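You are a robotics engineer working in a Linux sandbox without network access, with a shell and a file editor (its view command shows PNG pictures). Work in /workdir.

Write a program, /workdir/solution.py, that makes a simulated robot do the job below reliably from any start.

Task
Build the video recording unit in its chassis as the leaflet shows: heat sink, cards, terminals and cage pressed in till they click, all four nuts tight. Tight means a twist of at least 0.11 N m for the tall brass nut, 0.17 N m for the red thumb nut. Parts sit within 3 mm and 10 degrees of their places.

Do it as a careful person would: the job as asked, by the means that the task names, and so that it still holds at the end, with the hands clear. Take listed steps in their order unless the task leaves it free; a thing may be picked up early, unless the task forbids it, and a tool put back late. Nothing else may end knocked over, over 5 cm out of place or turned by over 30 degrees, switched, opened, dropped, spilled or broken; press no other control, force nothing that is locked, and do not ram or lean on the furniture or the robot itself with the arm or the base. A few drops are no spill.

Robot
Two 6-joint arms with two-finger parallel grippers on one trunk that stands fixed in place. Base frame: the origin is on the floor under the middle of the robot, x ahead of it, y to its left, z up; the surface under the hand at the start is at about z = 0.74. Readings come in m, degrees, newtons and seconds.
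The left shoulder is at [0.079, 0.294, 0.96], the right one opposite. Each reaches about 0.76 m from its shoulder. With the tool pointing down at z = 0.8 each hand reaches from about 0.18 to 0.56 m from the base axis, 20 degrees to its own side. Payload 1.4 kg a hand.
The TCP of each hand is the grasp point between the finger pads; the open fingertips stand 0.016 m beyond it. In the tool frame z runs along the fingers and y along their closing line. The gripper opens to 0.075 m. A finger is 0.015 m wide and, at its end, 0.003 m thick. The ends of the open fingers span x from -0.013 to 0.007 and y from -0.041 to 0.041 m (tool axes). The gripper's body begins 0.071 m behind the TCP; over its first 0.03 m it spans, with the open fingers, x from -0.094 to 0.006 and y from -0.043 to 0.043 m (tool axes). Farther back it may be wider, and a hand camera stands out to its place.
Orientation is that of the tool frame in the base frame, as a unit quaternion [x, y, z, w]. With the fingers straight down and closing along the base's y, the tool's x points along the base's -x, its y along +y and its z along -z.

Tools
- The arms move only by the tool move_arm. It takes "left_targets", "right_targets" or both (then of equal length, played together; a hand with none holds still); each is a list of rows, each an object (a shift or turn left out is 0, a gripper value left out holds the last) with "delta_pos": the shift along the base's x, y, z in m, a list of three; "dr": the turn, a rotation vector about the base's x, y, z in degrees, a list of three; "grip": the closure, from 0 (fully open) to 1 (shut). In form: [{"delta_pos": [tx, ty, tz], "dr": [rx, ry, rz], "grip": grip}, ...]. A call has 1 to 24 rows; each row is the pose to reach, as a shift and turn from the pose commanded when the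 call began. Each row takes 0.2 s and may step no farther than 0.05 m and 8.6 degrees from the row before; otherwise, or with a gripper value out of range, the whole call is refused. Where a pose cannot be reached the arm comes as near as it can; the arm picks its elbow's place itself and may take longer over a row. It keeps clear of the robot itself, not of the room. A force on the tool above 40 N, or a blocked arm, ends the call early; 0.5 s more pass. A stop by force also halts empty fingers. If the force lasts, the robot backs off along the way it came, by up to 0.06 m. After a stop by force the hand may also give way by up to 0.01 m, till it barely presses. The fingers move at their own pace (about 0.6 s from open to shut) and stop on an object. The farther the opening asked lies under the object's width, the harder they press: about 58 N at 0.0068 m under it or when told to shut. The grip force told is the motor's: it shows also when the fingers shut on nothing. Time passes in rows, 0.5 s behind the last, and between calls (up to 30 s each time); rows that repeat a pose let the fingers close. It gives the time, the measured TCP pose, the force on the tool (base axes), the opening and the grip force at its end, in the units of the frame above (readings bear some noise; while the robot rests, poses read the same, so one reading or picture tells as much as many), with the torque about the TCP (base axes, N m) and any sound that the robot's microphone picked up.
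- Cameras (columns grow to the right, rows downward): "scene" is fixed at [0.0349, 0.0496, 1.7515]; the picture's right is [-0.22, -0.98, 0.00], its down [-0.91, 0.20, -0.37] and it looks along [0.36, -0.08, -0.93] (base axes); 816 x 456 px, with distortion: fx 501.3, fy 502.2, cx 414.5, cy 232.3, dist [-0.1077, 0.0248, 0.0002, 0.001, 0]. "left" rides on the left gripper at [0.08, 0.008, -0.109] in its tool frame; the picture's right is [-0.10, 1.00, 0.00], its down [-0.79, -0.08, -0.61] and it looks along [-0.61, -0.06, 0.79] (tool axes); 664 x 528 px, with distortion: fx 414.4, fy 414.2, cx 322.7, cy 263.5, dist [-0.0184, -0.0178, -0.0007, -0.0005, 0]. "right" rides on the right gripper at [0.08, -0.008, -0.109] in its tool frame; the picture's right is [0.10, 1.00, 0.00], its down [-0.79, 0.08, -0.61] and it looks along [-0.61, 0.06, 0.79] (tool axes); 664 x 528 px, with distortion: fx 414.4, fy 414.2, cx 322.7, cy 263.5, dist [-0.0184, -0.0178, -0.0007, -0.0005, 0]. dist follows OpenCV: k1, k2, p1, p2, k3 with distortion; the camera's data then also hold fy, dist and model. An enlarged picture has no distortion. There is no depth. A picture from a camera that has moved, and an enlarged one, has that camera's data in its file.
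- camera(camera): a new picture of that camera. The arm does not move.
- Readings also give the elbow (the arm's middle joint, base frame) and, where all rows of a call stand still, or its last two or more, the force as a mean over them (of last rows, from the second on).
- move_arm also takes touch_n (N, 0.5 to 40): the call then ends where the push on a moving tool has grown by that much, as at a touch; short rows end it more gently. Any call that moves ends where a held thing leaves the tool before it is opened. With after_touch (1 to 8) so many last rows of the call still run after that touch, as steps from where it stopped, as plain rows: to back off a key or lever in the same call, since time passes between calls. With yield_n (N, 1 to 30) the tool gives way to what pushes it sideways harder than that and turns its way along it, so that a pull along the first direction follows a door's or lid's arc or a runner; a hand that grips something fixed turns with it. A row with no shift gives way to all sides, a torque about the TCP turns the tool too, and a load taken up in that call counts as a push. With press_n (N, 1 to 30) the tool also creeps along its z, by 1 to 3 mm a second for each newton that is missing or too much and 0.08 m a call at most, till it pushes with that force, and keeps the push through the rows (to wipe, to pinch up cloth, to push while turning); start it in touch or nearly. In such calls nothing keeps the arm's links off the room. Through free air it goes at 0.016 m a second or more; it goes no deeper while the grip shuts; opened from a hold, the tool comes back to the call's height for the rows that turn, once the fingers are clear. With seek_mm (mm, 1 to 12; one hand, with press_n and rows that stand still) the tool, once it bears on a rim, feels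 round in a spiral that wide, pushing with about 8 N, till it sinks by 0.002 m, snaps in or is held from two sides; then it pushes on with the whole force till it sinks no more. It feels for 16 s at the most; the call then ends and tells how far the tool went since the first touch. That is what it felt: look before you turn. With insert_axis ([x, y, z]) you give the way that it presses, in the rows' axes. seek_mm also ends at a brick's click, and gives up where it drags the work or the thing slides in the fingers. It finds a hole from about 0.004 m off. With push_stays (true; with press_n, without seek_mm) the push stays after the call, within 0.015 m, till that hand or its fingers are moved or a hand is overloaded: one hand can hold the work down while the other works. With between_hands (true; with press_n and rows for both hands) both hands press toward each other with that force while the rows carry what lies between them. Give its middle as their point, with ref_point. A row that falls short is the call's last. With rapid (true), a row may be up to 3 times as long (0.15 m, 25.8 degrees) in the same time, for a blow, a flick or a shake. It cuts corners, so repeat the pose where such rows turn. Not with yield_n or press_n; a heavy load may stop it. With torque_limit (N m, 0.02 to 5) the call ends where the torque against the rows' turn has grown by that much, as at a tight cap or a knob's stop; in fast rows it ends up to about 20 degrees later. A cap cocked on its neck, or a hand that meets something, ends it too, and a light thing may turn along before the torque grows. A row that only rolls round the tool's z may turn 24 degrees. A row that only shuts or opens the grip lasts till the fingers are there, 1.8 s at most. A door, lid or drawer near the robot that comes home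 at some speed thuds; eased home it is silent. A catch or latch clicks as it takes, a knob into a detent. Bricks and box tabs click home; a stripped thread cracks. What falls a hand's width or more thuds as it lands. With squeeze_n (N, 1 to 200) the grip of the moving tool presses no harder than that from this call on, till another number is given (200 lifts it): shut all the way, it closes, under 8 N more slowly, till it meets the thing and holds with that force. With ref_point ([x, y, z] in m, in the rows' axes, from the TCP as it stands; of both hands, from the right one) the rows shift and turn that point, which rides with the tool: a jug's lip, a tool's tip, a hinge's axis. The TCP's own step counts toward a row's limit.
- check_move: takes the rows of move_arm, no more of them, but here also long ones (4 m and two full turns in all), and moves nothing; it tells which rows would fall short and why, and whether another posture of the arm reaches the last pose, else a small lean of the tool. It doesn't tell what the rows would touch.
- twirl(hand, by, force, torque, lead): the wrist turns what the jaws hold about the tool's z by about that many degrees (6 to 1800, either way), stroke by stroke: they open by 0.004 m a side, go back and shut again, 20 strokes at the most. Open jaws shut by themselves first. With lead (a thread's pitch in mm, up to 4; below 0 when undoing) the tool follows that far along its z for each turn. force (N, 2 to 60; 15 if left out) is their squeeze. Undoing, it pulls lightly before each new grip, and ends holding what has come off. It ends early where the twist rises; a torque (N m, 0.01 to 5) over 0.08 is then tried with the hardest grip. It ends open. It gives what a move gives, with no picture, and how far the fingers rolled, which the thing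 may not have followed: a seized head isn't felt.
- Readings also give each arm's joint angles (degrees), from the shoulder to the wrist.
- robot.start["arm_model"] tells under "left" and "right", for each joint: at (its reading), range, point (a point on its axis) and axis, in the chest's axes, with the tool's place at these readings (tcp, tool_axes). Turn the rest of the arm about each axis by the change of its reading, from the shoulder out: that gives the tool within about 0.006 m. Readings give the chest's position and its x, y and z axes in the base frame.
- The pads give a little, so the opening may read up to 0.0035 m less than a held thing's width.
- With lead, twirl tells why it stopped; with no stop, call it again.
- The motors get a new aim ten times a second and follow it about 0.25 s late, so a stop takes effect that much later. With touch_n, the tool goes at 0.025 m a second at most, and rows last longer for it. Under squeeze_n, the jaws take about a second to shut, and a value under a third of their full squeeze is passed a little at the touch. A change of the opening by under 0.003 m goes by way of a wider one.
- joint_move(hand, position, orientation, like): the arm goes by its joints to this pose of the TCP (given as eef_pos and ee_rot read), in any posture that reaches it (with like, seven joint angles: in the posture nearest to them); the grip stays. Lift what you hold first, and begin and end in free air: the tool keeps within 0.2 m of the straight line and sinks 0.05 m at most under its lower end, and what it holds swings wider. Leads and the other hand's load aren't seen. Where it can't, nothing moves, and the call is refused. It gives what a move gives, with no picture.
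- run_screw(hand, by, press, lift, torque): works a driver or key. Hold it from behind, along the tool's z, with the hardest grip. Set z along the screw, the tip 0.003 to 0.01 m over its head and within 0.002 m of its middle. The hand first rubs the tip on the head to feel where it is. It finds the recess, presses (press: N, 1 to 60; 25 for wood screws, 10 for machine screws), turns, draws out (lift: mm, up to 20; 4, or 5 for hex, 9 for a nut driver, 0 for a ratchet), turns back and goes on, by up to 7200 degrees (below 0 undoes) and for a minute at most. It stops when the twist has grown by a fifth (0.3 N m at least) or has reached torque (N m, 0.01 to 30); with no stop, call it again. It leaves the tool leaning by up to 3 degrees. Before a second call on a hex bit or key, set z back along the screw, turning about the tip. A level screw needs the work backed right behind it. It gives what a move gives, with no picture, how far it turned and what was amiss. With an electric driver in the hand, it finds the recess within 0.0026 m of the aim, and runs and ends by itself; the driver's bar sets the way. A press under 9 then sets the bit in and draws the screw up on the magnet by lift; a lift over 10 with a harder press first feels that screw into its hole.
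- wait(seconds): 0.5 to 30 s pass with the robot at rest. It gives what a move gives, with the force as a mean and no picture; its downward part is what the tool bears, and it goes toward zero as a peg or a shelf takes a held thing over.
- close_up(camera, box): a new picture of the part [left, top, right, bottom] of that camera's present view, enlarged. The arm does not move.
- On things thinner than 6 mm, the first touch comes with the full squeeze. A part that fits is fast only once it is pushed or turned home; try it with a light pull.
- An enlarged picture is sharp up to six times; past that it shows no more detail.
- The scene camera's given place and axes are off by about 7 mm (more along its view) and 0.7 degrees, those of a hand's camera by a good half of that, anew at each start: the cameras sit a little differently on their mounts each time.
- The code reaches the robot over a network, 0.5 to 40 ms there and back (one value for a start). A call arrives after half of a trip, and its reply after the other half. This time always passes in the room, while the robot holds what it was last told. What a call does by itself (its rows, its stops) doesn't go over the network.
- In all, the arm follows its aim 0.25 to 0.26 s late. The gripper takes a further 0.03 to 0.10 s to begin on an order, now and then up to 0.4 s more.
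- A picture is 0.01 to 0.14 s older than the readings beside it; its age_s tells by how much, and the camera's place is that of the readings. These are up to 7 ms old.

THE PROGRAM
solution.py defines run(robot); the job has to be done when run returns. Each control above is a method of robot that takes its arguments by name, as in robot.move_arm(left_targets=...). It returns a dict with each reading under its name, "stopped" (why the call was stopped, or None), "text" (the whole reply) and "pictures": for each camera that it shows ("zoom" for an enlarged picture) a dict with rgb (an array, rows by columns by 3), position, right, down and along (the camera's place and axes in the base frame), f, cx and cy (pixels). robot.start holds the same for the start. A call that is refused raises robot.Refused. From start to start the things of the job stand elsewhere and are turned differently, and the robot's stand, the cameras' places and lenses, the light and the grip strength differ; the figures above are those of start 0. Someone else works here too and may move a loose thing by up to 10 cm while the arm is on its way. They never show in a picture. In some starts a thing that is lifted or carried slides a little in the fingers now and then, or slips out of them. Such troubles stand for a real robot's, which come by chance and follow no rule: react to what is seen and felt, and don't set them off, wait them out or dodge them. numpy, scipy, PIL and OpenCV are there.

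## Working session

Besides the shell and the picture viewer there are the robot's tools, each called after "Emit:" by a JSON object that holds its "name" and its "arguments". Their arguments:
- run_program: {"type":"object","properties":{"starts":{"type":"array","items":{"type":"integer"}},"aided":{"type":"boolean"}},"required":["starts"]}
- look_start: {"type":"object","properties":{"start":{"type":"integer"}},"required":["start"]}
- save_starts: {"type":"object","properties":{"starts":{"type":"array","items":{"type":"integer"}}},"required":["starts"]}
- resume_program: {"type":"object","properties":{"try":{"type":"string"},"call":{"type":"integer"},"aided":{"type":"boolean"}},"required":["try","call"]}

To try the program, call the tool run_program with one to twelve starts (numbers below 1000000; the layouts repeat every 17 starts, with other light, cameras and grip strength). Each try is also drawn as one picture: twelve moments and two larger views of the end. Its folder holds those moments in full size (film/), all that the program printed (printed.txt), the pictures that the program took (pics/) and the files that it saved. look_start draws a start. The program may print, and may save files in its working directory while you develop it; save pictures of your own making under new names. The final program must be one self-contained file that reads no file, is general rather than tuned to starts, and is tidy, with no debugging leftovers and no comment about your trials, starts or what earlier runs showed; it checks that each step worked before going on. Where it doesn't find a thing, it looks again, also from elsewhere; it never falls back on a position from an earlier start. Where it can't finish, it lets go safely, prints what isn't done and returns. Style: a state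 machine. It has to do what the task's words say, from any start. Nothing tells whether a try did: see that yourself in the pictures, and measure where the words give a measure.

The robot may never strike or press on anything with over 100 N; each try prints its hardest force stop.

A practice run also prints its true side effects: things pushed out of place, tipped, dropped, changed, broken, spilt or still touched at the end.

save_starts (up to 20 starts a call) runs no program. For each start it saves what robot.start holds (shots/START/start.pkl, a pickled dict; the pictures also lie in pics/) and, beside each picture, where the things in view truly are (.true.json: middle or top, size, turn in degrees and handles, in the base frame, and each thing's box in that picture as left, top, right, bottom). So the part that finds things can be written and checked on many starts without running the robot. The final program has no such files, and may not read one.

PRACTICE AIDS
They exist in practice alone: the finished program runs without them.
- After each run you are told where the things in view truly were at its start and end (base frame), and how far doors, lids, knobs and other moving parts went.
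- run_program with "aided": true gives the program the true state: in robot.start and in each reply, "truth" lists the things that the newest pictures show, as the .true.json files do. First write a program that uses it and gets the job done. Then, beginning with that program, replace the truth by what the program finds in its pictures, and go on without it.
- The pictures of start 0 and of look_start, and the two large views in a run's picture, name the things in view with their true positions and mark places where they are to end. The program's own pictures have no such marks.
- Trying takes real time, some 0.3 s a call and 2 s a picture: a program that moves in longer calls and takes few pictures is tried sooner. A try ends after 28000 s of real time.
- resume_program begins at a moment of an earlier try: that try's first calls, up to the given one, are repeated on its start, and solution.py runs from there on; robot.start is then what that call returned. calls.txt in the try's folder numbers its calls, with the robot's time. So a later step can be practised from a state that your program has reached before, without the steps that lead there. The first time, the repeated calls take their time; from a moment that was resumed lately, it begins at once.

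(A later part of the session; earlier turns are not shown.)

```bash
cd /workdir && cat src/i_search.py src/j_bench.py
```

```text
# ---------------------------------------------------------------------------------------------- finding the parts

CELLS, SHIFTS, FINE, SPINS = 10, 8, 4, 24
HALF_TURN = [np.eye(3), spin(180 * Z)]
SYMMETRIES = {"heat sink": HALF_TURN, "power card": HALF_TURN, "memory card": HALF_TURN, "filter": HALF_TURN,
              "terminal": HALF_TURN, "cage": HALF_TURN, "disk": HALF_TURN, "coin cell": HALF_TURN,
              "fan": [R @ spin(a * X) for R in HALF_TURN for a in (0, 90, 180, 270)]}
ROUND = {"brass nut": Z, "red nut": Z, "coin cell": Y}
ALWAYS_UPRIGHT = ("board", "lid")


def facing(direction):
    """A rotation whose z axis is the given direction."""
    return spin(swing(Z, direction))


def sight_lines(kind):
    """Directions from which a part looks different (its own frame)."""
    if kind in ROUND:
        return [spin(a * X) @ Z for a in range(0, 181, 12)]
    k = np.arange(170) + 0.5
    z = 1 - 2 * k / len(k)
    lines = np.c_[np.sqrt(1 - z * z)[:, None] * np.c_[np.cos(2.39996 * k), np.sin(2.39996 * k)], z]
    merit = np.array([lines @ R.T @ (0.3, 0.5, 0.8) for R in SYMMETRIES.get(kind, HALF_TURN[:1])])
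    return lines[(merit[0] > merit.max(0) - 0.12) & ((z > 0.2) | (kind not in ALWAYS_UPRIGHT))]


@functools.lru_cache(3)
def templates(kind):
    """Rotations of a part relative to a camera, and for each the edges and colours that it shows, cell by cell."""
    model, side = MODELS[kind], 2 * CELLS + 3
    cell, distance = model.radius / CELLS, max(280, 4 * model.radius)
    grid = np.array([(u, v, 0) for u in np.arange(-CELLS, CELLS, 0.7) for v in np.arange(-CELLS, CELLS, 0.7)])
    rotations, blocks = [], []
    turns = np.array([spin(a * Z) for a in np.arange(SPINS) * 360 / SPINS])
    for line in sight_lines(kind):
        R, eye = facing(-line), model.middle + distance * line
        p, t = model.outline(eye)
        keep = ~model.hides(eye, p)
        p, t = (p[keep] - model.middle) @ R, t[keep] @ R
        names = model.colours_seen(eye, model.middle + cell * grid @ R.T)
        places = np.vstack([p * distance / (distance + p[:, 2:]) / cell, grid[names != ""]])
        weights = np.r_[np.hypot(t[:, 0], t[:, 1]) * model.step / cell, np.full(len(places) - len(p), 0.49)]
        normals = np.arctan2(t[:, 0], -t[:, 1]) / np.pi + 2 * np.arange(SPINS)[:, None] / SPINS
        planes = np.c_[np.round(normals * DIRECTIONS).astype(int) % DIRECTIONS,
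                       np.tile([DIRECTIONS + COLOURS.index(n) for n in names[names != ""]], (SPINS, 1))]
        u, v = np.clip(np.round(places @ turns[:, :2].transpose(0, 2, 1)).astype(int) + CELLS + 1, 0, side - 1).T
        rows = np.broadcast_to(np.arange(SPINS)[:, None], planes.shape)
        block_ = sparse.csr_matrix((np.tile(weights, SPINS).astype(np.float32),
                                    (rows.ravel(), ((planes * side + v.T) * side + u.T).ravel())),
                                   (SPINS, (DIRECTIONS + len(COLOURS)) * side * side))
        block_.data = np.minimum(block_.data, np.where(block_.indices < DIRECTIONS * side * side, 1, 2)).astype(np.float32)
        blocks.append(block_)
        rotations.append(turns @ R.T)
    return np.vstack(rotations), sparse.vstack(blocks).tocsr()


def hidden(view, pixels, covers, depth):
    """Which pixels are outside the picture or show one of the covers nearer than depth."""
    eye, ends = view.T[:3, 3], view.T[:3, 3] + depth * view.rays(pixels)
    result = ~view.inside(pixels, 0)
    for model, T in covers:
        result |= model.hides(apply(inv(T), eye), apply(inv(T), ends), model.halo)
    return result


def rough_poses(kind, view, place, covers, white, count):
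    """The poses near a place that best explain the edges and colours there, whichever way up."""
    model, eye = MODELS[kind], view.T[:3, 3]
    cell, distance, side = model.radius / CELLS, np.linalg.norm(place - eye), 2 * (CELLS + SHIFTS) + 3
    R = view.T[:3, :3] @ facing(view.T[:3, :3].T @ (place - eye))
    patch_ = view.redrawn(R, FINE * distance / cell, FINE * side)
    J = patch_.tensor(0)
    planes = [edge_strength(J, k * np.pi / DIRECTIONS) for k in range(DIRECTIONS)]
    planes = [cv2.dilate(p, np.ones((5, 5))) for p in planes]
    planes = np.dstack([p - 0.15 - 0.5 * cv2.blur(p, (31, 31)) for p in planes] + [COLOUR_WEIGHT * colour_odds(patch_.rgb, white)])
    planes = planes.reshape(side, FINE, side, FINE, -1).mean((1, 3))
    centres = FINE * np.stack(np.meshgrid(np.arange(side), np.arange(side)), -1).reshape(-1, 2) + (FINE - 1) / 2
    pixels = view.pixels(eye + 100 * patch_.rays(centres))
    planes[hidden(view, pixels, covers, (place - eye) @ view.T[:3, 2]).reshape(side, side)] = 0
    windows = np.lib.stride_tricks.sliding_window_view(planes.transpose(2, 0, 1), (2 * SHIFTS + 1,) * 2, (1, 2))
    rotations, matrix = templates(kind)
    scores = matrix @ windows.reshape(-1, (2 * SHIFTS + 1) ** 2).astype(np.float32)
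    rotations, best = R @ rotations, scores.max(1)
    lean = np.degrees(np.arccos(np.clip(np.abs(rotations[:, 2]).max(1), 0, 1)))
    merit = best - 0.004 * best.max() * np.maximum(lean - 8, 0)
    if kind in ALWAYS_UPRIGHT:
        merit[rotations[:, 2, 2] < 0.85] = -np.inf
    poses = []
    while len(poses) < count and np.isfinite(merit.max()):
        k = merit.argmax()
        dv, du = np.divmod(scores[k].argmax(), 2 * SHIFTS + 1)
        middle = place + cell * R @ (du - SHIFTS, dv - SHIFTS, 0)
        poses.append(pose(middle - rotations[k] @ model.middle, rotations[k]))
        merit[likeness(kind, rotations, rotations[k]) < 22] = -np.inf
    return poses


def likeness(kind, rotations, R):
    """The angle between each of a stack of rotations and R, apart from turns that leave the part the same."""
    twins = np.array([R @ S for S in SYMMETRIES.get(kind, HALF_TURN[:1])])
    if kind in ROUND:
        cosines = (rotations @ ROUND[kind]) @ (twins @ ROUND[kind]).T
    else:
        cosines = (np.einsum("...ij,kij->...k", rotations, twins) - 1) / 2
    return np.degrees(np.arccos(np.clip(cosines.max(-1), -1, 1)))


def lowered(model, T, way):
    """The pose moved along a direction till the part touches the mat or the table."""
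    for _ in range(3):
        points = apply(T, model.skin)
        T = shifted(T, -way / way[2] * np.percentile(points[:, 2] - ground(points), 1))
    return T


def levelled(kind, T):
    """The nearest pose in which the part lies square, and the angle to it."""
    model, up = MODELS[kind], T[2, :3]
    ups = [sign * axis for axis in np.eye(3) for sign in (1, -1)]
    if kind in ROUND:
        ups = [ROUND[kind], -ROUND[kind], unit(up - (up @ ROUND[kind]) * ROUND[kind] + 1e-9 * X)]
    turn = swing(T[:3, :3] @ max(ups, key=lambda axis: axis @ up), Z)
    return turned(T, turn, apply(T, model.middle)), np.linalg.norm(turn)


def colour_match(model, T, view, covers, white):
    """The mean odds of the model's colours where it shows, and that area in squared radii and as a share."""
    eye, middle = view.T[:3, 3], apply(T, model.middle)
    steps = np.linspace(-1, 1, 41) * model.radius
    points = middle + np.stack(np.meshgrid(steps, steps, [0]), -1).reshape(-1, 3) @ facing(middle - eye).T
    names = model.colours_seen(apply(inv(T), eye), apply(inv(T), points))
    pixels = view.pixels(points[names != ""])
    shown = ~hidden(view, pixels, covers, (middle - eye) @ view.T[:3, 2])
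    if shown.sum() < 10:
        return 0.0, 0.0, 0.0
    u, v = np.round(pixels[shown]).astype(int).T
    odds = colour_odds(view.smooth()[v, u][None], white)[0]
    odds = odds[np.arange(len(u)), [COLOURS.index(n) for n in names[names != ""][shown]]]
    return float(odds.mean()), len(u) / 400, float(shown.mean())


def judged(model, found, view, covers, white):
    """Adds to a fit how well the colours agree, which share of the part shows, and a merit to compare fits by."""
    found.colour, area, found.shown = colour_match(model, found.T, view, covers, white)
    length = found.count * model.step / model.radius * max(len(model.edges()[0]) / 750, 1)
    found.merit = CELLS * (found.score - 0.3) * length + COLOUR_WEIGHT * CELLS ** 2 * found.colour * area
    return found


def refined(kind, view, T, covers, white):
    """Fits a part that lies loose, square on the ground if the picture allows that."""
    model, eye = MODELS[kind], view.T[:3, 3]
    blurs = tuple(np.geomspace(model.radius / CELLS, max(0.22, model.radius / 150), 5))
    T = lowered(model, T, apply(T, model.middle) - eye)
    found = fit(model, [view], T, trust((10, 10, 3), 15), blurs, covers, most=250)
    square, lean = levelled(kind, found.T)
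    if lean < 25:
        square = lowered(model, square, apply(square, model.middle) - eye)
        square = fit(model, [view], square, trust((5, 5, 0.5), (0.4, 0.4, 10)), blurs[2 * (lean < 4):], covers, most=250)
        found = square if square.score > found.score - 0.03 else found
    return judged(model, found, view, covers, white)


def right_way_round(view, T, covers):
    """The lid's pose or the same turned by half, whichever has the holes where the picture shows them."""
    def holes(T):
        p, t = along(MODELS["lid"].marks, 0.7)
        pixels, normals = image_normals(view, apply(T, p), t @ T[:3, :3].T)
        shown = ~hidden(view, pixels, covers, np.linalg.norm(apply(T, p[0]) - view.T[:3, 3]) - 30)
        shade = shades(view.rgb).mean(2)
        contrasts = []
        for ring_ in np.split(np.arange(len(p)), 2):
            if shown[ring_].all():
                (u, v), r = pixels[ring_].mean(0).round().astype(int), int(np.ptp(pixels[ring_], axis=0).max()) + 1
                around = shade[max(v - r, 0):v + r + 1, max(u - r, 0):u + r + 1]
                contrasts.append(np.abs(cv2.blur(around, (r // 3 + 1,) * 2) - np.median(around)).max())
        return min(contrasts, default=0.2)

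    return max((T, T @ pose(R=HALF_TURN[1])), key=holes)


def convincing(found):
    return found.score > 0.64 and found.colour > 0.05 and found.shown > 0.55 and found.score + 0.3 * found.colour > 0.8


def recognise(kind, view, place, covers, white, known=None):
    """The best fit of a part near a place. A known pose that still fits is only refined."""
    fits = [] if known is None else [refined(kind, view, known, covers, white)]
    if fits and fits[0].score > 0.7 and fits[0].colour > 0.05:
        return fits[0]
    fits += [refined(kind, view, T, covers, white) for T in rough_poses(kind, view, place, covers, white, 7)]
    best = max(fits, key=lambda found: found.merit)
    if kind == "lid":
        best.T = right_way_round(view, best.T, covers)
    return best

# ------------------------------------------------------------------------------------------- what lies where

# For each kind of part: how many there are, the colours that give it away and the least area (mm^2) of each.
SIGNS = {"lid": (1, {"black": 6000}), "board": (1, {"pcb": 1500}), "cage": (1, {"teal": 1500}),
         "disk": (2, {"label": 2000}), "filter": (1, {"blue": 100}), "memory card": (1, {"blue": 150}),
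         "power card": (1, {"red": 40, "yellow": 40}), "fan": (1, {"black": 200}), "heat sink": (1, {"steel": 150}),
         "coin cell": (1, {"steel": 50}), "terminal": (2, {"green": 60}), "brass nut": (2, {"brass": 60}),
         "red nut": (2, {"red": 100})}
KEPT_IN = {"disk a": "disk", "disk b": "disk", "filter": "filter", "memory card": "memory card", "coin cell": "coin cell"}
FIELD_CELL = 2.5
FIELD = np.stack(np.meshgrid(np.arange(-315, 150, FIELD_CELL), np.arange(-365, 430, FIELD_CELL), [0], indexing="ij"), -1)[:, :, 0]
CELLS_SEARCHED = FIELD[4::6, 4::6].reshape(-1, 3)
FOG = Model([box((-330, 140), (-380, 430), (0, 92), "fog")])
OFF_TABLE = Model([box((-900, TABLE_FRONT - 3), (-900, 900), (TABLE_Z - 2, TABLE_Z), "floor")])


class Thing:
    """A part, its pose in the world (in the tool's frame while it is held) and the information on that pose."""

    def __init__(self, kind, T, info, eye=None):
        self.kind, self.T, self.info, self.eye, self.seated = kind, T, info, eye, False

    @property
    def model(self):
        return MODELS[self.kind]

    @property
    def middle(self):
        return apply(self.T, self.model.middle)


def silhouettes(view, covers):
    """The pixels that these models take up."""
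    mask = np.zeros(view.size[::-1], np.uint8)
    for model, T in covers:
        local = inv(view.T) @ T
        for solid in model.solids:
            q = apply(local, solid.corners)
            front, behind = q[q[:, 2] > 15], q[q[:, 2] <= 15]
            if len(front):
                a, b = np.repeat(front, len(behind), 0), np.tile(behind, (len(front), 1))
                q = np.vstack([front, a + (b - a) * (a[:, 2:] - 15) / (a[:, 2:] - b[:, 2:])])
                cv2.fillConvexPoly(mask, cv2.convexHull((view.centre + view.f * q[:, :2] / q[:, 2:]).astype(np.int32)), 1)
    return cv2.dilate(mask, np.ones((7, 7))) > 0


def on_field(view, image, z):
    """A picture's values at the cells of the field, taken at that height; 0 outside the picture."""
    return cv2.remap(np.float32(image), np.float32(view.pixels(FIELD + z * Z)), None, cv2.INTER_LINEAR)


def leads(kind, view, odds, free):
    """The places where the colours of a kind of part show, the likeliest first."""
    model = MODELS[kind]
    z = min(model.high[2] / 2, 8 if model.radius < 60 else 40)
    size = int(1.3 * model.radius / FIELD_CELL) | 1
    strength = np.min([cv2.boxFilter(on_field(view, np.clip(2.5 * odds[..., COLOURS.index(colour)] - 0.75, 0, 1) * free, z),
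                                     -1, (size, size), normalize=False) * FIELD_CELL ** 2 / area
                       for colour, area in SIGNS[kind][1].items()], 0)
    strength = cv2.blur(strength, (size // 2 | 1,) * 2)
    places = []
    while strength.max() > 1 and len(places) < 4:
        place = FIELD[np.unravel_index(strength.argmax(), strength.shape)]
        places.append(place + z * Z)
        strength[np.linalg.norm(FIELD - place, axis=2) < 1.7 * model.radius] = 0
    return places


def around(place, radius):
    return place + radius * np.vstack([np.eye(3), -np.eye(3)])


class Bench:
    """The parts that are known to lie on the table or to sit in the unit."""

    def __init__(self, kit):
        self.trunk = inv(kit)
        self.things = [Thing(kind, pose((*HOLDERS[holder][0], 0)), trust((1.5, 1.5, 0.5), 3)) for holder, kind in KEPT_IN.items()]
        self.looks, self.cache = [], {}

    def loose(self, kind):
        return [thing for thing in self.things if thing.kind == kind and not thing.seated]

    def missing(self, kind):
        return SIGNS[kind][0] - sum(thing.kind == kind for thing in self.things)

    def forget(self, thing):
        """A part is gone from its place, so what earlier pictures covered counts no more."""
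        self.things, self.looks = [other for other in self.things if other is not thing], []

    def remembered(self, name, things, make):
        key = [(thing.kind, thing.T.tobytes()) for thing in things]
        if self.cache.get(name, [None])[0] != key:
            self.cache.pop(name, None)
            self.cache[name] = key, make([(thing.model, thing.T) for thing in things])
        return self.cache[name][1]

    def relief(self, but=None):
        return self.remembered(("relief", but is None), [thing for thing in self.things if thing is not but],
                               lambda models: Relief([*models, (TRUNK, self.trunk)]))

    def fog(self):
        """The relief to keep to while parts may lie anywhere."""
        return self.remembered("fog", [thing for thing in self.things if thing.seated],
                               lambda models: Relief([*models, (FOG, HERE), (TRUNK, self.trunk)]))

    def unit(self):
        """The mat and the chassis with what has been built in."""
        def joined(models):
            return Model(KIT.solids + [solid.moved(T) for model, T in models for solid in model.solids],
                         [apply(T, mark) for model, T in models for mark in model.marks], 2.0)

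        return self.remembered("unit", [thing for thing in self.things if thing.seated], joined)

    def covers(self, eye, place, radius, but=None):
        """The pieces of things that may stand between the eye and a ball."""
        covers = []
        for model, T in [(CHASSIS, HERE), (FIXTURES, HERE), (TRUNK_SEEN, self.trunk)] + [
                (thing.model, thing.T) for thing in self.things if thing is not but]:
            middles, way = apply(T, model.balls[0]) - eye, place - eye
            share = np.clip(middles @ way / (way @ way), 0, 1)
            near = np.linalg.norm(middles - np.outer(share, way), axis=1) < model.balls[1] + radius * share + 3
            if near.any():
                covers.append((Model([solid for solid, keep in zip(model.solids, near) if keep], halo=0.4), T))
        return covers

    def look(self, arm, points=None):
        """A picture, enlarged to some points if any are given, with its pose corrected by the fixed things in sight."""
        view = arm.picture()
        views = [view] if points is None else [view, arm.picture(points)]
        score = register(arm, views, [(thing.model, thing.T) for thing in self.things if not thing.seated], self.unit())
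        if score and len(arm.whites) < 5:
            plain = ~silhouettes(view, [*arm.cover(), (FIXTURES, HERE), *self.solid_things()])
            plain = (on_field(view, plain, 0) > 0.99) & (ground(FIELD) == 0)
            if plain.sum() > 1500:
                arm.whites.append(np.median(shades(on_field(view, view.rgb, 0)[plain]), 0))
        return views[-1], score

    def solid_things(self):
        return [(CHASSIS, HERE), (SURROUNDINGS, HERE), (TRUNK_SEEN, self.trunk)] + [(thing.model, thing.T) for thing in self.things]

    def identify(self, arm, view, kind, place, known=None):
        """The best fit of a part near a place, with the arm's own doubt taken into its information."""
        covers = arm.cover() + self.covers(view.T[:3, 3], place, 1.5 * MODELS[kind].radius, known)
        found = recognise(kind, view, place, covers, arm.white, known and known.T)
        found.info = np.linalg.inv(4 * np.linalg.inv(found.info) + np.linalg.inv(trust(1.5, 0.4)))
        snap(f"{kind} {found.score:.2f} c{found.colour:.2f} s{found.shown:.2f}", view, [(MODELS[kind], found.T)], covers)  #d
        return found

    def examine(self, arm, view):
        """Follows up the leads to missing parts in a picture, and notes what the picture has covered."""
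        odds, zooms, open_leads = colour_odds(view.smooth(), arm.white), [], []
        taken = silhouettes(view, [*arm.cover(), (OFF_TABLE, HERE), *self.solid_things()])
        for kind in SIGNS:
            radius = MODELS[kind].radius
            for place in leads(kind, view, odds, ~taken)[:self.missing(kind) + 1] if self.missing(kind) > 0 else ():
                if self.missing(kind) == 0 or np.linalg.norm(place - view.T[:3, 3]) > 480 + radius:
                    continue
                if not in_picture(arm, arm.T[None], around(place, 0.5 * radius)).mean() > 0.6:
                    open_leads.append(place)
                    continue
                if not any(np.linalg.norm(place - spot) < 0.4 * size and 1 <= size / radius < 1.6 for spot, size, _ in zooms[-1:]):
                    zooms.append((place, radius, arm.picture(around(place, 1.5 * radius + 6))))
                found = self.identify(arm, zooms[-1][2], kind, place)
                debug(f"  lead {kind} at {place.round()}: {found.score:.2f} c{found.colour:.2f} s{found.shown:.2f}")  #d
                if convincing(found) and self.admit(Thing(kind, found.T, found.info, view.T[:3, 3])):
                    taken |= silhouettes(view, [(MODELS[kind], found.T)])
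                elif found.score > 0.5 and found.colour > 0.3:
                    open_leads.append(place)
        seen = self.in_sight(arm, arm.T[None])[0].astype(float)
        for place in open_leads:
            seen[np.linalg.norm(CELLS_SEARCHED - place, axis=1) < 25] = -1
        self.looks.append((view.T[:3, 3], seen))

    def admit(self, thing):
        """Takes a newly found part in, unless it is only a piece of a larger one."""
        def overlap(a, b):
            return a.eye is not None and b.model.hides(apply(inv(b.T), a.eye), apply(inv(b.T) @ a.T, a.model.skin), 4).mean() > 0.7

        if any(overlap(thing, other) for other in self.things if other.model.radius >= thing.model.radius):
            return False
        self.things = [other for other in self.things if other.seated or other.model.radius > thing.model.radius
                       or not overlap(other, thing)] + [thing]
        return True

    def in_sight(self, arm, poses):
        """For each tool pose: which cells the hand's camera sees from near and from above."""
        eyes, cells = (poses @ arm.mount)[:, :3, 3], CELLS_SEARCHED + 6 * Z
        way = eyes[:, None] - cells
        distance = np.linalg.norm(way, axis=2)
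        seen = in_picture(arm, poses, cells) & (distance < 470) & (way[..., 2] > 0.62 * distance)
        relief = self.relief()
        for eye, row in zip(eyes, seen):
            row[row] = relief.shows(eye, cells[row])
        return seen

    def best_vantage(self, arm, interest, rng):
        """The tool pose that shows most of the interesting cells from a new side, and how much that is."""
        interest = interest * (self.relief().height(CELLS_SEARCHED) < 16) + 1e-9
        for _, seen in self.looks:
            interest = interest * np.choose((seen + 1).astype(int), (2, 1, 0.12))
        interest = np.minimum(interest, 6)
        targets = CELLS_SEARCHED[rng.choice(len(interest), 700, p=interest / interest.sum())]
        poses = vantages(arm, targets, (240, 400), rng, 48)[:110]
        poses = poses[self.fog().room(poses, arm.shell()) > TRANSIT_ROOM]
        poses = poses[apply(inv(self.trunk), (poses @ arm.mount)[:, :3, 3])[:, 0] > 170]
        if not len(poses):
            return None, 0.0
        worth = self.in_sight(arm, poses) * interest
        eyes = (poses @ arm.mount)[:, :3, 3]
        for eye, seen in self.looks:
            alike = np.exp(-np.linalg.norm(eyes - eye, axis=1) ** 2 / 110 ** 2)
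            worth *= 1 - 0.9 * np.outer(alike, seen != 0)
        gain = worth.sum(1) / (1 + np.abs(arm.readings(poses) - arm.q).max(1) / 300)
        return poses[gain.argmax()], gain.max()
```

```bash
cd /workdir && cat src/k_plan.py
```

```text
# ---------------------------------------------------------------------------------------------- choosing grasps

# Where each part may be gripped: closing axis, the box between the two faces, and what such a grip costs extra.
HANDLES = {
    "board": [(1, (-12, 6), (-30, -18), (2, 14.7), 0), (0, (-12, 6), (-30, -18), (2, 14.7), 0.5),
              (1, (-12, 12), (37.8, 46.2), (2, 8.6), 3), (0, (-42.2, -33.8), (-16, 16), (2, 8.7), 3)],
    "brass nut": [(1, (-0.5, 0.5), (-8, 8), (13.5, 21.5), 0)],
    "red nut": [(1, (-0.5, 0.5), (-12, 12), (5.5, 13.5), 0)],
    "coin cell": [(1, (-7.5, 7.5), (-1.6, 1.6), (2, 19), 0)],
    "heat sink": [(1, (-16, 16), (-16, 16), (0, 18.3), 0), (0, (-16, 16), (-16, 16), (0, 18.3), 0.7)],
    "power card": [(1, (-8, 8), (-5, 5), (10.8, 28.8), 0), (0, (-21, 21), (-1, 1), (0, 32), 0.5)],
    "memory card": [(1, (-1, 1), (-27, 27), (0, 28), 0.5), (0, (-2.2, 2.2), (-12, 12), (10, 25), 0)],
    "terminal": [(1, (-5, 5), (-12, 12), (6, 18), 0), (0, (-5, 5), (-12, 12), (6, 18), 0)],
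    "fan": [(1, (-5, 5), (-20, 20), (0, 40), 0), (0, (-5, 5), (-20, 20), (0, 40), 0.5)],
    "filter": [(1, (-1.5, 1.5), (-20, 20), (0, 56), 0.5), (0, (-1.5, 1.5), (-15, 15), (42, 56), 0)],
    "cage": [(1, (-22, 22), (-1.9, 1.9), (20, 40), 0), (1, (-20, 20), (-27, 27), (5, 22), 2)],
    "disk": [(1, (-25, 25), (-7.5, 7.5), (40, 70), 0)],
    "lid": [(0, (-14, 14), (-24, 24), (66, 83), 0)]}
# More handles, for parts that lie awkwardly.
SPARE_HANDLES = {
    "brass nut": [(2, (-4, 4), (-4, 4), (0, 22), 2)], "red nut": [(2, (-4, 4), (-4, 4), (0, 14), 2)],
    "coin cell": [(0, (-10, 10), (-1.6, 1.6), (9.5, 10.5), 2)], "heat sink": [(2, (-16, 16), (-16, 16), (0, 18.3), 1)],
    "power card": [(2, (-12, 12), (-1, 1), (0, 32), 1)], "memory card": [(2, (-1, 1), (-14, 14), (0, 28), 1)],
    "terminal": [(2, (-3, 3), (-11, 11), (0, 18), 1)], "filter": [(2, (-1.5, 1.5), (-14, 14), (0, 56), 1)],
    "disk": [(2, (-25, 25), (-7.5, 7.5), (0, 70), 2), (1, (20, 50), (-7.5, 7.5), (40, 70), 2)]}
# The axes that may point up when a part is laid down on the way, and the holders that keep it upright.
RESTS = {"board": [Z], "brass nut": [Z, X, -Z], "red nut": [Z, X, -Z], "coin cell": [Y], "heat sink": [Z, X, Y],
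         "power card": [Y], "memory card": [X], "terminal": [Z, X, Y], "fan": [Z, X], "filter": [X], "cage": [Z, Y],
         "disk": [X], "lid": [Z]}
STANDS = {"power card": ["power card"], "memory card": ["memory card"], "coin cell": ["coin cell"], "filter": ["filter"],
          "disk": ["disk a", "disk b"]}
LEAST_ROOM, REGRASP = 0.2, 6.0


class Grips:
    """Tool poses in a part's frame, with their widths and costs. Those of a group have the same orientation.
    Bold grips are more, and they make do with narrower margins."""

    def __init__(self, bold, poses, width, cost, group):
        self.poses, self.width, self.cost, self.group = map(np.array, (poses, width, cost, group))
        self.first = np.flatnonzero(np.diff(self.group, prepend=-1))
        self.bold, self.pick_gap, self.release_gap = (bold, 1.5, 0.2) if bold else (bold, 3.0, 0.8)

    def least(self, values):
        return np.minimum.reduceat(values, self.first)

    def shell(self, side, width, rough):
        return hand_shell(side, width, rough) * np.float32([1, 1, 1, 0.35 if self.bold else 1])


@functools.lru_cache(2)
def grips_of(kind, bold=False):
    """All ways to lay the finger pads on a handle; a wide patch of contact near the part's middle is cheap."""
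    rows, depths = [], (3, 4.5) * bold + (6, 8, 10, 12.5, 15, 18, 22, 27)
    for axis, *ranges, extra in HANDLES[kind] + SPARE_HANDLES.get(kind, []) * bold:
        closing, start = np.eye(3)[axis], -Z if axis < 2 else X
        face = np.array(list(itertools.product(*([np.mean(r)] if k == axis else np.linspace(*r, int(np.ptp(r)) + 1)
                                                 for k, r in enumerate(ranges)))))
        middle = face.mean(0)
        for sign, turn in itertools.product((1, -1), range(0, 360, 3 if axis < 2 else 9)):
            z = spin(turn * closing) @ start
            if z[2] > -0.4 and kind in ALWAYS_UPRIGHT or turn and kind == "coin cell" and axis == 1:
                continue
            R = np.array([np.cross(sign * closing, z), sign * closing, z]).T
            local = (face - middle) @ R
            places = np.array([(x, 0, local[:, 2].min() + depth - 16) for depth in depths for x in (-6, -3, 0, 3, 6, 10, 14)])
            x, z = (local[:, k] - places[:, k, None] for k in (0, 2))
            on = (x < FINGER_FRONT - 1.5) & (z < 14.5 + bold) & (z > -12) & (x > FINGER[0][1] + 2 - bold + 0.87 * (z - 16))
            count = np.maximum(on.sum(1), 1)
            centre = on @ face / count[:, None]
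            spread = np.sqrt(np.maximum(on @ (face ** 2).sum(1) / count - (centre ** 2).sum(1), 1e-6))
            off, rim = np.linalg.norm(np.cross(centre - middle, start), axis=1), np.abs((on * x).sum(1) / count + 2)
            cost = (2.6 / spread) ** 2 + (off / 7) ** 2 + (rim / 9) ** 2 + 0.9 * np.maximum(6 - (on * (16 - z)).max(1), 0) * bold
            group = rows[-1][3] + 1 if rows else 0
            rows += [(pose(middle + R @ p, R), np.ptp(ranges[axis]), extra + c, group) for p, c in zip(places, cost) if c < 4.5 + 4 * bold]
    return Grips(bold, *zip(*rows))


def twins(kind, T):
    """All poses in which a part looks just as at T."""
    if kind not in ROUND:
        return np.array([T @ pose(R=S) for S in SYMMETRIES.get(kind, HALF_TURN[:1])])
    axis, middle = ROUND[kind], MODELS[kind].middle
    poses = np.array([T @ turned(HERE, a * axis, middle) for a in range(360)])
    if kind == "coin cell":
        return poses[::3]
    if abs(T[2, 2]) > 0.94:
        return poses[::10]
    level = np.abs(poses[:, 2, 1])
    return poses[np.argsort(np.where((level <= np.roll(level, 1)) & (level <= np.roll(level, -1)), level, 9))[:2]]


def slack(poses, point, tilts, lifts=(0,)):
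    """The poses, also tilted about a point of the part and raised, and what each of these departures costs."""
    turns = [0 * X] + [sign * a * axis for a in tilts for axis in (X, Y) for sign in (1, -1)]
    ways = list(itertools.product(poses, turns, lifts))
    return (np.array([shifted(turned(T, turn, apply(T, point)), lift * Z) for T, turn, lift in ways]),
            np.array([0.7 * np.linalg.norm(turn) + 0.6 * lift for _, turn, lift in ways]))


def posture_cost(arm, tools):
    """Joints near their limits, a leaning hand and a camera that looks along the table all cost."""
    spare = arm.reach(tools)
    lean, sight = (np.degrees(np.arccos(np.clip(-tools[..., 2, :3] @ axis, -1, 1))) for axis in (Z, arm.mount[:3, 2]))
    cost = (np.maximum(12 - spare, 0) / 6) ** 2 + (lean / 60) ** 2 + (np.maximum(sight - 55, 0) / 22) ** 2
    return np.where((spare > LEEWAY) & (lean < 70), cost, np.inf)


def room_cost(room):
    return np.where(room > LEAST_ROOM, (np.maximum(3 - room, 0) / 1.4) ** 2, np.inf)


class Site:
    """What it costs an arm to hold a part at any of some poses with each grip. The costs start as lower bounds."""

    def __init__(self, arm, relief, grips, poses, gap_, wanted=True, extra=0.0):
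        self.arm, self.relief, self.grips, self.poses, self.gap = arm, relief, grips, poses, gap_
        self.base = np.full((len(poses), len(grips.cost)), np.inf)
        for row, T, more in zip(self.base, poses, np.broadcast_to(extra, len(poses))):
            tools = T @ grips.poses[grips.first]
            slope = np.degrees(np.arcsin(np.abs(tools[:, 2, 1]).clip(0, 1)))
            rough = np.where((slope < 32) & (arm.reach(tools) > -6) & (tools[:, 2, 2] < -0.3), (slope / 16) ** 2, np.inf)
            some = np.flatnonzero(np.isfinite(rough[grips.group]) & wanted)
            row[some] = posture_cost(arm, T @ grips.poses[some]) + rough[grips.group[some]] + more
        self.cost, self.sure = self.base.copy(), ~np.isfinite(self.base)
        self.measure(*np.nonzero(~self.sure), True)

    def measure(self, k, i, rough=False):
        for width in np.unique(self.grips.width[i]):
            some = (self.grips.width[i] == width) & ~self.sure[k, i]
            a, b = k[some], i[some]
            room = self.relief.room(self.poses[a] @ self.grips.poses[b], self.grips.shell(self.arm.side, width + 2 * self.gap, rough))
            self.cost[a, b] = self.base[a, b] + room_cost(room)
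            self.sure[a, b] = not rough


class InHand:
    """Stands for the site where a part was taken: only the grip nearest to the one that holds it is open."""

    def __init__(self, arm, grips):
        self.grips, self.poses = grips, [HERE]
        self.cost = np.full((1, len(grips.cost)), np.inf)
        self.sure = np.ones(self.cost.shape, bool)
        if arm.load:
            tools = np.array([inv(T) for T in twins(arm.load.kind, arm.load.T)])[:, None, :3]
            apart = (((tools - grips.poses[:, :3]) * (30, 30, 30, 1)) ** 2).sum((2, 3))
            self.cost[0, apart.min(0).argmin()] = 0

    def measure(self, k, i):
        pass


def cheapest(sites, extra=0.0, bound=np.inf):
    """The cheapest grip that serves at all the sites: its cost, its number and the part's pose at each site."""
    for batch in range(20, 400, 10):
        total = sites[0].grips.cost + extra + sum(site.cost.min(0) for site in sites)
        best = np.argsort(total)[:batch]
        best = best[total[best] < bound]
        choices = [site.cost[:, best].argmin(0) for site in sites]
        sure = np.all([site.sure[k, best] for site, k in zip(sites, choices)], 0)
        if not len(best):
            break
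        n = sure.argmax()
        if sure[n] and total[best[n]] < total[best[0]] + 0.3:
            return total[best[n]], best[n], [site.poses[k[n]] for site, k in zip(sites, choices)]
        for site, k in zip(sites, choices):
            site.measure(k, best)
    return np.inf, None, None


def on_ground(model, R):
    """The pose with that orientation in which the part touches z = 0 with its middle over the origin."""
    return pose(-(R @ model.middle) * (1, 1, 0) - (model.corners @ R[2]).min() * Z, R)


class Rest:
    """One way of putting a part down, and the places (frames on the ground) where there is room for it."""

    def __init__(self, kind, relief, rng, up=None, holder=None):
        model, R = MODELS[kind], np.eye(3) if holder else spin(swing(up, Z))
        self.holder, self.T = holder, on_ground(model, R)
        angles = np.array([(0, 0, 0)] + [a * axis for axis in (X, Y) for a in (-6, -3, 3, 6)], float)
        angles = angles[:1] if model.radius > 45 else angles * (0.7 if holder else 1)
        self.leans = np.array([on_ground(model, spin(a) @ R) for a in angles])
        self.leans[:, :2, 3] *= not holder
        self.lean_costs = (np.linalg.norm(angles, axis=1) / (3 if holder else 5)) ** 2
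        if holder:
            self.places = np.array([pose((*HOLDERS[holder][0], 0), R) for R in HALF_TURN])
            if (relief.height(self.places[:1, :3, 3]) > 1).any():
                self.places = self.places[:0]
            return
        corners = apply(self.T, model.corners)
        foot = np.array([(x, y, 0) for x, y in itertools.product(
            *(np.linspace(a, b, int((b - a) / 9) + 2) for a, b in zip(corners.min(0)[:2], corners.max(0)[:2])))])
        count = 4000 if model.radius < 45 else 12000
        places = np.tile(HERE, (count, 1, 1))
        places[:, :3, :3] = Rotation.from_rotvec(np.outer(rng.integers(0, 24, count) * 15, Z), degrees=True).as_matrix()
        places[:, :2, 3] = rng.uniform((TABLE_FRONT + 25, -335), (90, 390), (count, 2))
        places[:, 2, 3] = ground(places[:, :3, 3])
        for points in (foot[[0, -1, len(foot) // 2]], foot):
            points = points @ places[:, :3, :3].transpose(0, 2, 1) + places[:, None, :3, 3]
            edge = np.min([ground(points + 9 * d) for d in (X, -X, Y, -Y)], 0)
            flat = (relief.height(points, 5) < points[..., 2] + 0.5) & (edge == points[..., 2]) & (points[..., 0] > TABLE_FRONT + 15)
            places = places[flat.all(1)]
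        self.places = places[:450]

    def ground_costs(self, grips):
        """For each grip: what the ground alone makes it cost to take the part up, and to put it down."""
        costs = []
        for T in self.leans:
            tools, cost = T @ grips.poses, np.full(len(grips.cost), np.inf)
            for width in np.unique(grips.width):
                some = (grips.width == width) & (np.abs(tools[:, 2, 1]) < 0.02) & (tools[:, 2, 2] < -0.3)
                shell = grips.shell("left", width, True)
                cost[some] = room_cost((tools[some, 2, :3] @ shell[:, :3].T - shell[:, 3]).min(1) + tools[some, 2, 3])
            costs.append(cost)
        return costs[0], np.min(costs + self.lean_costs[:, None], 0)

    def place_costs(self, arm, relief, grips, useful):
        """Rough costs for each place and each useful group of grips."""
        costs = np.full((len(self.places), len(grips.first)), np.inf)
        tools = self.places[:, None] @ self.T @ grips.poses[grips.first[useful]]
        some = posture_cost(arm, tools)
        free = np.isfinite(some)
        tools = tools[free]
        tools[:, 2, 3] += 6
        some[free] += np.where(relief.room(tools, hand_shell(arm.side, 30, True)[::5]) > 0, 0, np.inf)
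        costs[:, useful] = some
        return costs


class Move:
    """An arm takes a part with a grip and carries it from one pose to another: its seat, a holder or the ground."""

    def __init__(self, side, grips, number, start, end, onto):
        self.side, self.grip, self.width = side, grips.poses[number], grips.width[number]
        self.start, self.end, self.onto = start, end, onto


def rests_of(kind, before, relief, rng):
    """The ways to put a part down. The holder that it stood in before is none of them."""
    rests = [Rest(kind, relief, rng, up=up) for up in RESTS[kind]]
    rests += [Rest(kind, before, rng, holder=name) for name in STANDS.get(kind, ())]
    return [rest for rest in rests if len(rest.places)]


def plan(bench, arms, thing, seat, prices, rng):
    """The next move that brings a part toward its seat. prices: extra costs for each arm, a regrasp and a direct move."""
    least, move = plan_with(grips_of(thing.kind), bench, arms, thing, seat, prices, rng)
    if least > 20:
        cost, other = plan_with(grips_of(thing.kind, True), bench, arms, thing, seat, prices, rng)
        if cost + 7 < least:
            return cost + 7, other
    return least, move


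def plan_with(grips, bench, arms, thing, goal, prices, rng):
    relief, loose = bench.relief(thing), grips.bold and thing.kind[-3:] != "nut"
    starts, askew = slack(twins(thing.kind, thing.T), thing.model.middle, (4, 8)[:loose + (thing.kind == "lid")] * grips.bold)
    goals, awry = slack(twins(thing.kind, pose(goal.place)), 0 * Z, (3,) * loose,
                        (0, min(goal.mouth - goal.place[2] - 2.5, 6))[:1 + (loose and not goal.fastening)])
    pick = {side: Site(arm, bench.relief(), grips, starts, grips.pick_gap, extra=prices[side] + askew)
            if thing in bench.things else InHand(arm, grips) for side, arm in arms.items()}
    seat = {side: Site(arm, relief, grips, goals, grips.release_gap, extra=awry) for side, arm in arms.items()}
    least, move = np.inf, None
    for side in arms:
        cost, number, poses = cheapest([pick[side], seat[side]], prices["direct"], least)
        if cost < least:
            least, move = cost, Move(side, grips, number, *poses, "seat")
    debug(f"  direct {least:.1f}; pick", [round(cheapest([s])[0], 1) for s in pick.values()], "seat", [round(cheapest([s])[0], 1) for s in seat.values()])  #d
    step = prices["regrasp"]
    if least < step + 3:
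        return least, move
    rests = rests_of(thing.kind, bench.relief(), relief, rng)
    grounds = [rest.ground_costs(grips) for rest in rests]
    tables = [{side: rest.place_costs(arm, relief, grips, np.isfinite(grips.least(down))) for side, arm in arms.items()}
              for rest, (_, down) in zip(rests, grounds)]

    def over_places(table, costs):
        return np.min([(table[side] + grips.least(grips.cost + costs[side])).min(1) for side in arms], 0)

    onward = {side: np.full(len(grips.cost), np.inf) for side in arms}
    for again in range(3):
        ahead = [over_places(table, {side: up + np.minimum(seat[side].cost.min(0), onward[side]) for side in arms})
                 for table, (up, _) in zip(tables, grounds)]
        for side in arms if again < 2 and rests else ():
            onward[side] = step + 1 + np.min([down + (table[side] + value[:, None]).min(0)[grips.group]
                                              for table, value, (_, down) in zip(tables, ahead, grounds)], 0)
    offers = sorted((total, n, j) for n, (table, value, (_, down)) in enumerate(zip(tables, ahead, grounds))
                    for j, total in enumerate(step + value + over_places(table, {s: down + pick[s].cost.min(0) for s in arms})))
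    good = 0
    for total, n, j in offers[:70]:
        if total > least - 0.5 or good >= 12:
            break
        rest, (up, down) = rests[n], grounds[n]
        place, first, then = rest.places[j], (np.inf, None), np.inf
        for side, arm in arms.items():
            site = Site(arm, relief, grips, place @ rest.leans, grips.pick_gap, np.isfinite(down + pick[side].cost.min(0)), rest.lean_costs)
            cost, number, poses = cheapest([pick[side], site], bound=min(first[0], least - step))
            if cost < first[0]:
                first = cost, Move(side, grips, number, *poses, rest.holder or "ground")
        for side, arm in arms.items() if first[1] else ():
            site = Site(arm, relief, grips, (place @ rest.T)[None], grips.pick_gap, np.isfinite(up), 0.5 * (side != first[1].side))
            then = min(then, cheapest([site, seat[side]], bound=then)[0])
            then = min(then, cheapest([site], onward[side], then)[0])
        good += np.isfinite(then)
        if first[0] + step + then < least:
            least, move = first[0] + step + then, first[1]
            move.rest = place @ rest.T
    return least, move
```

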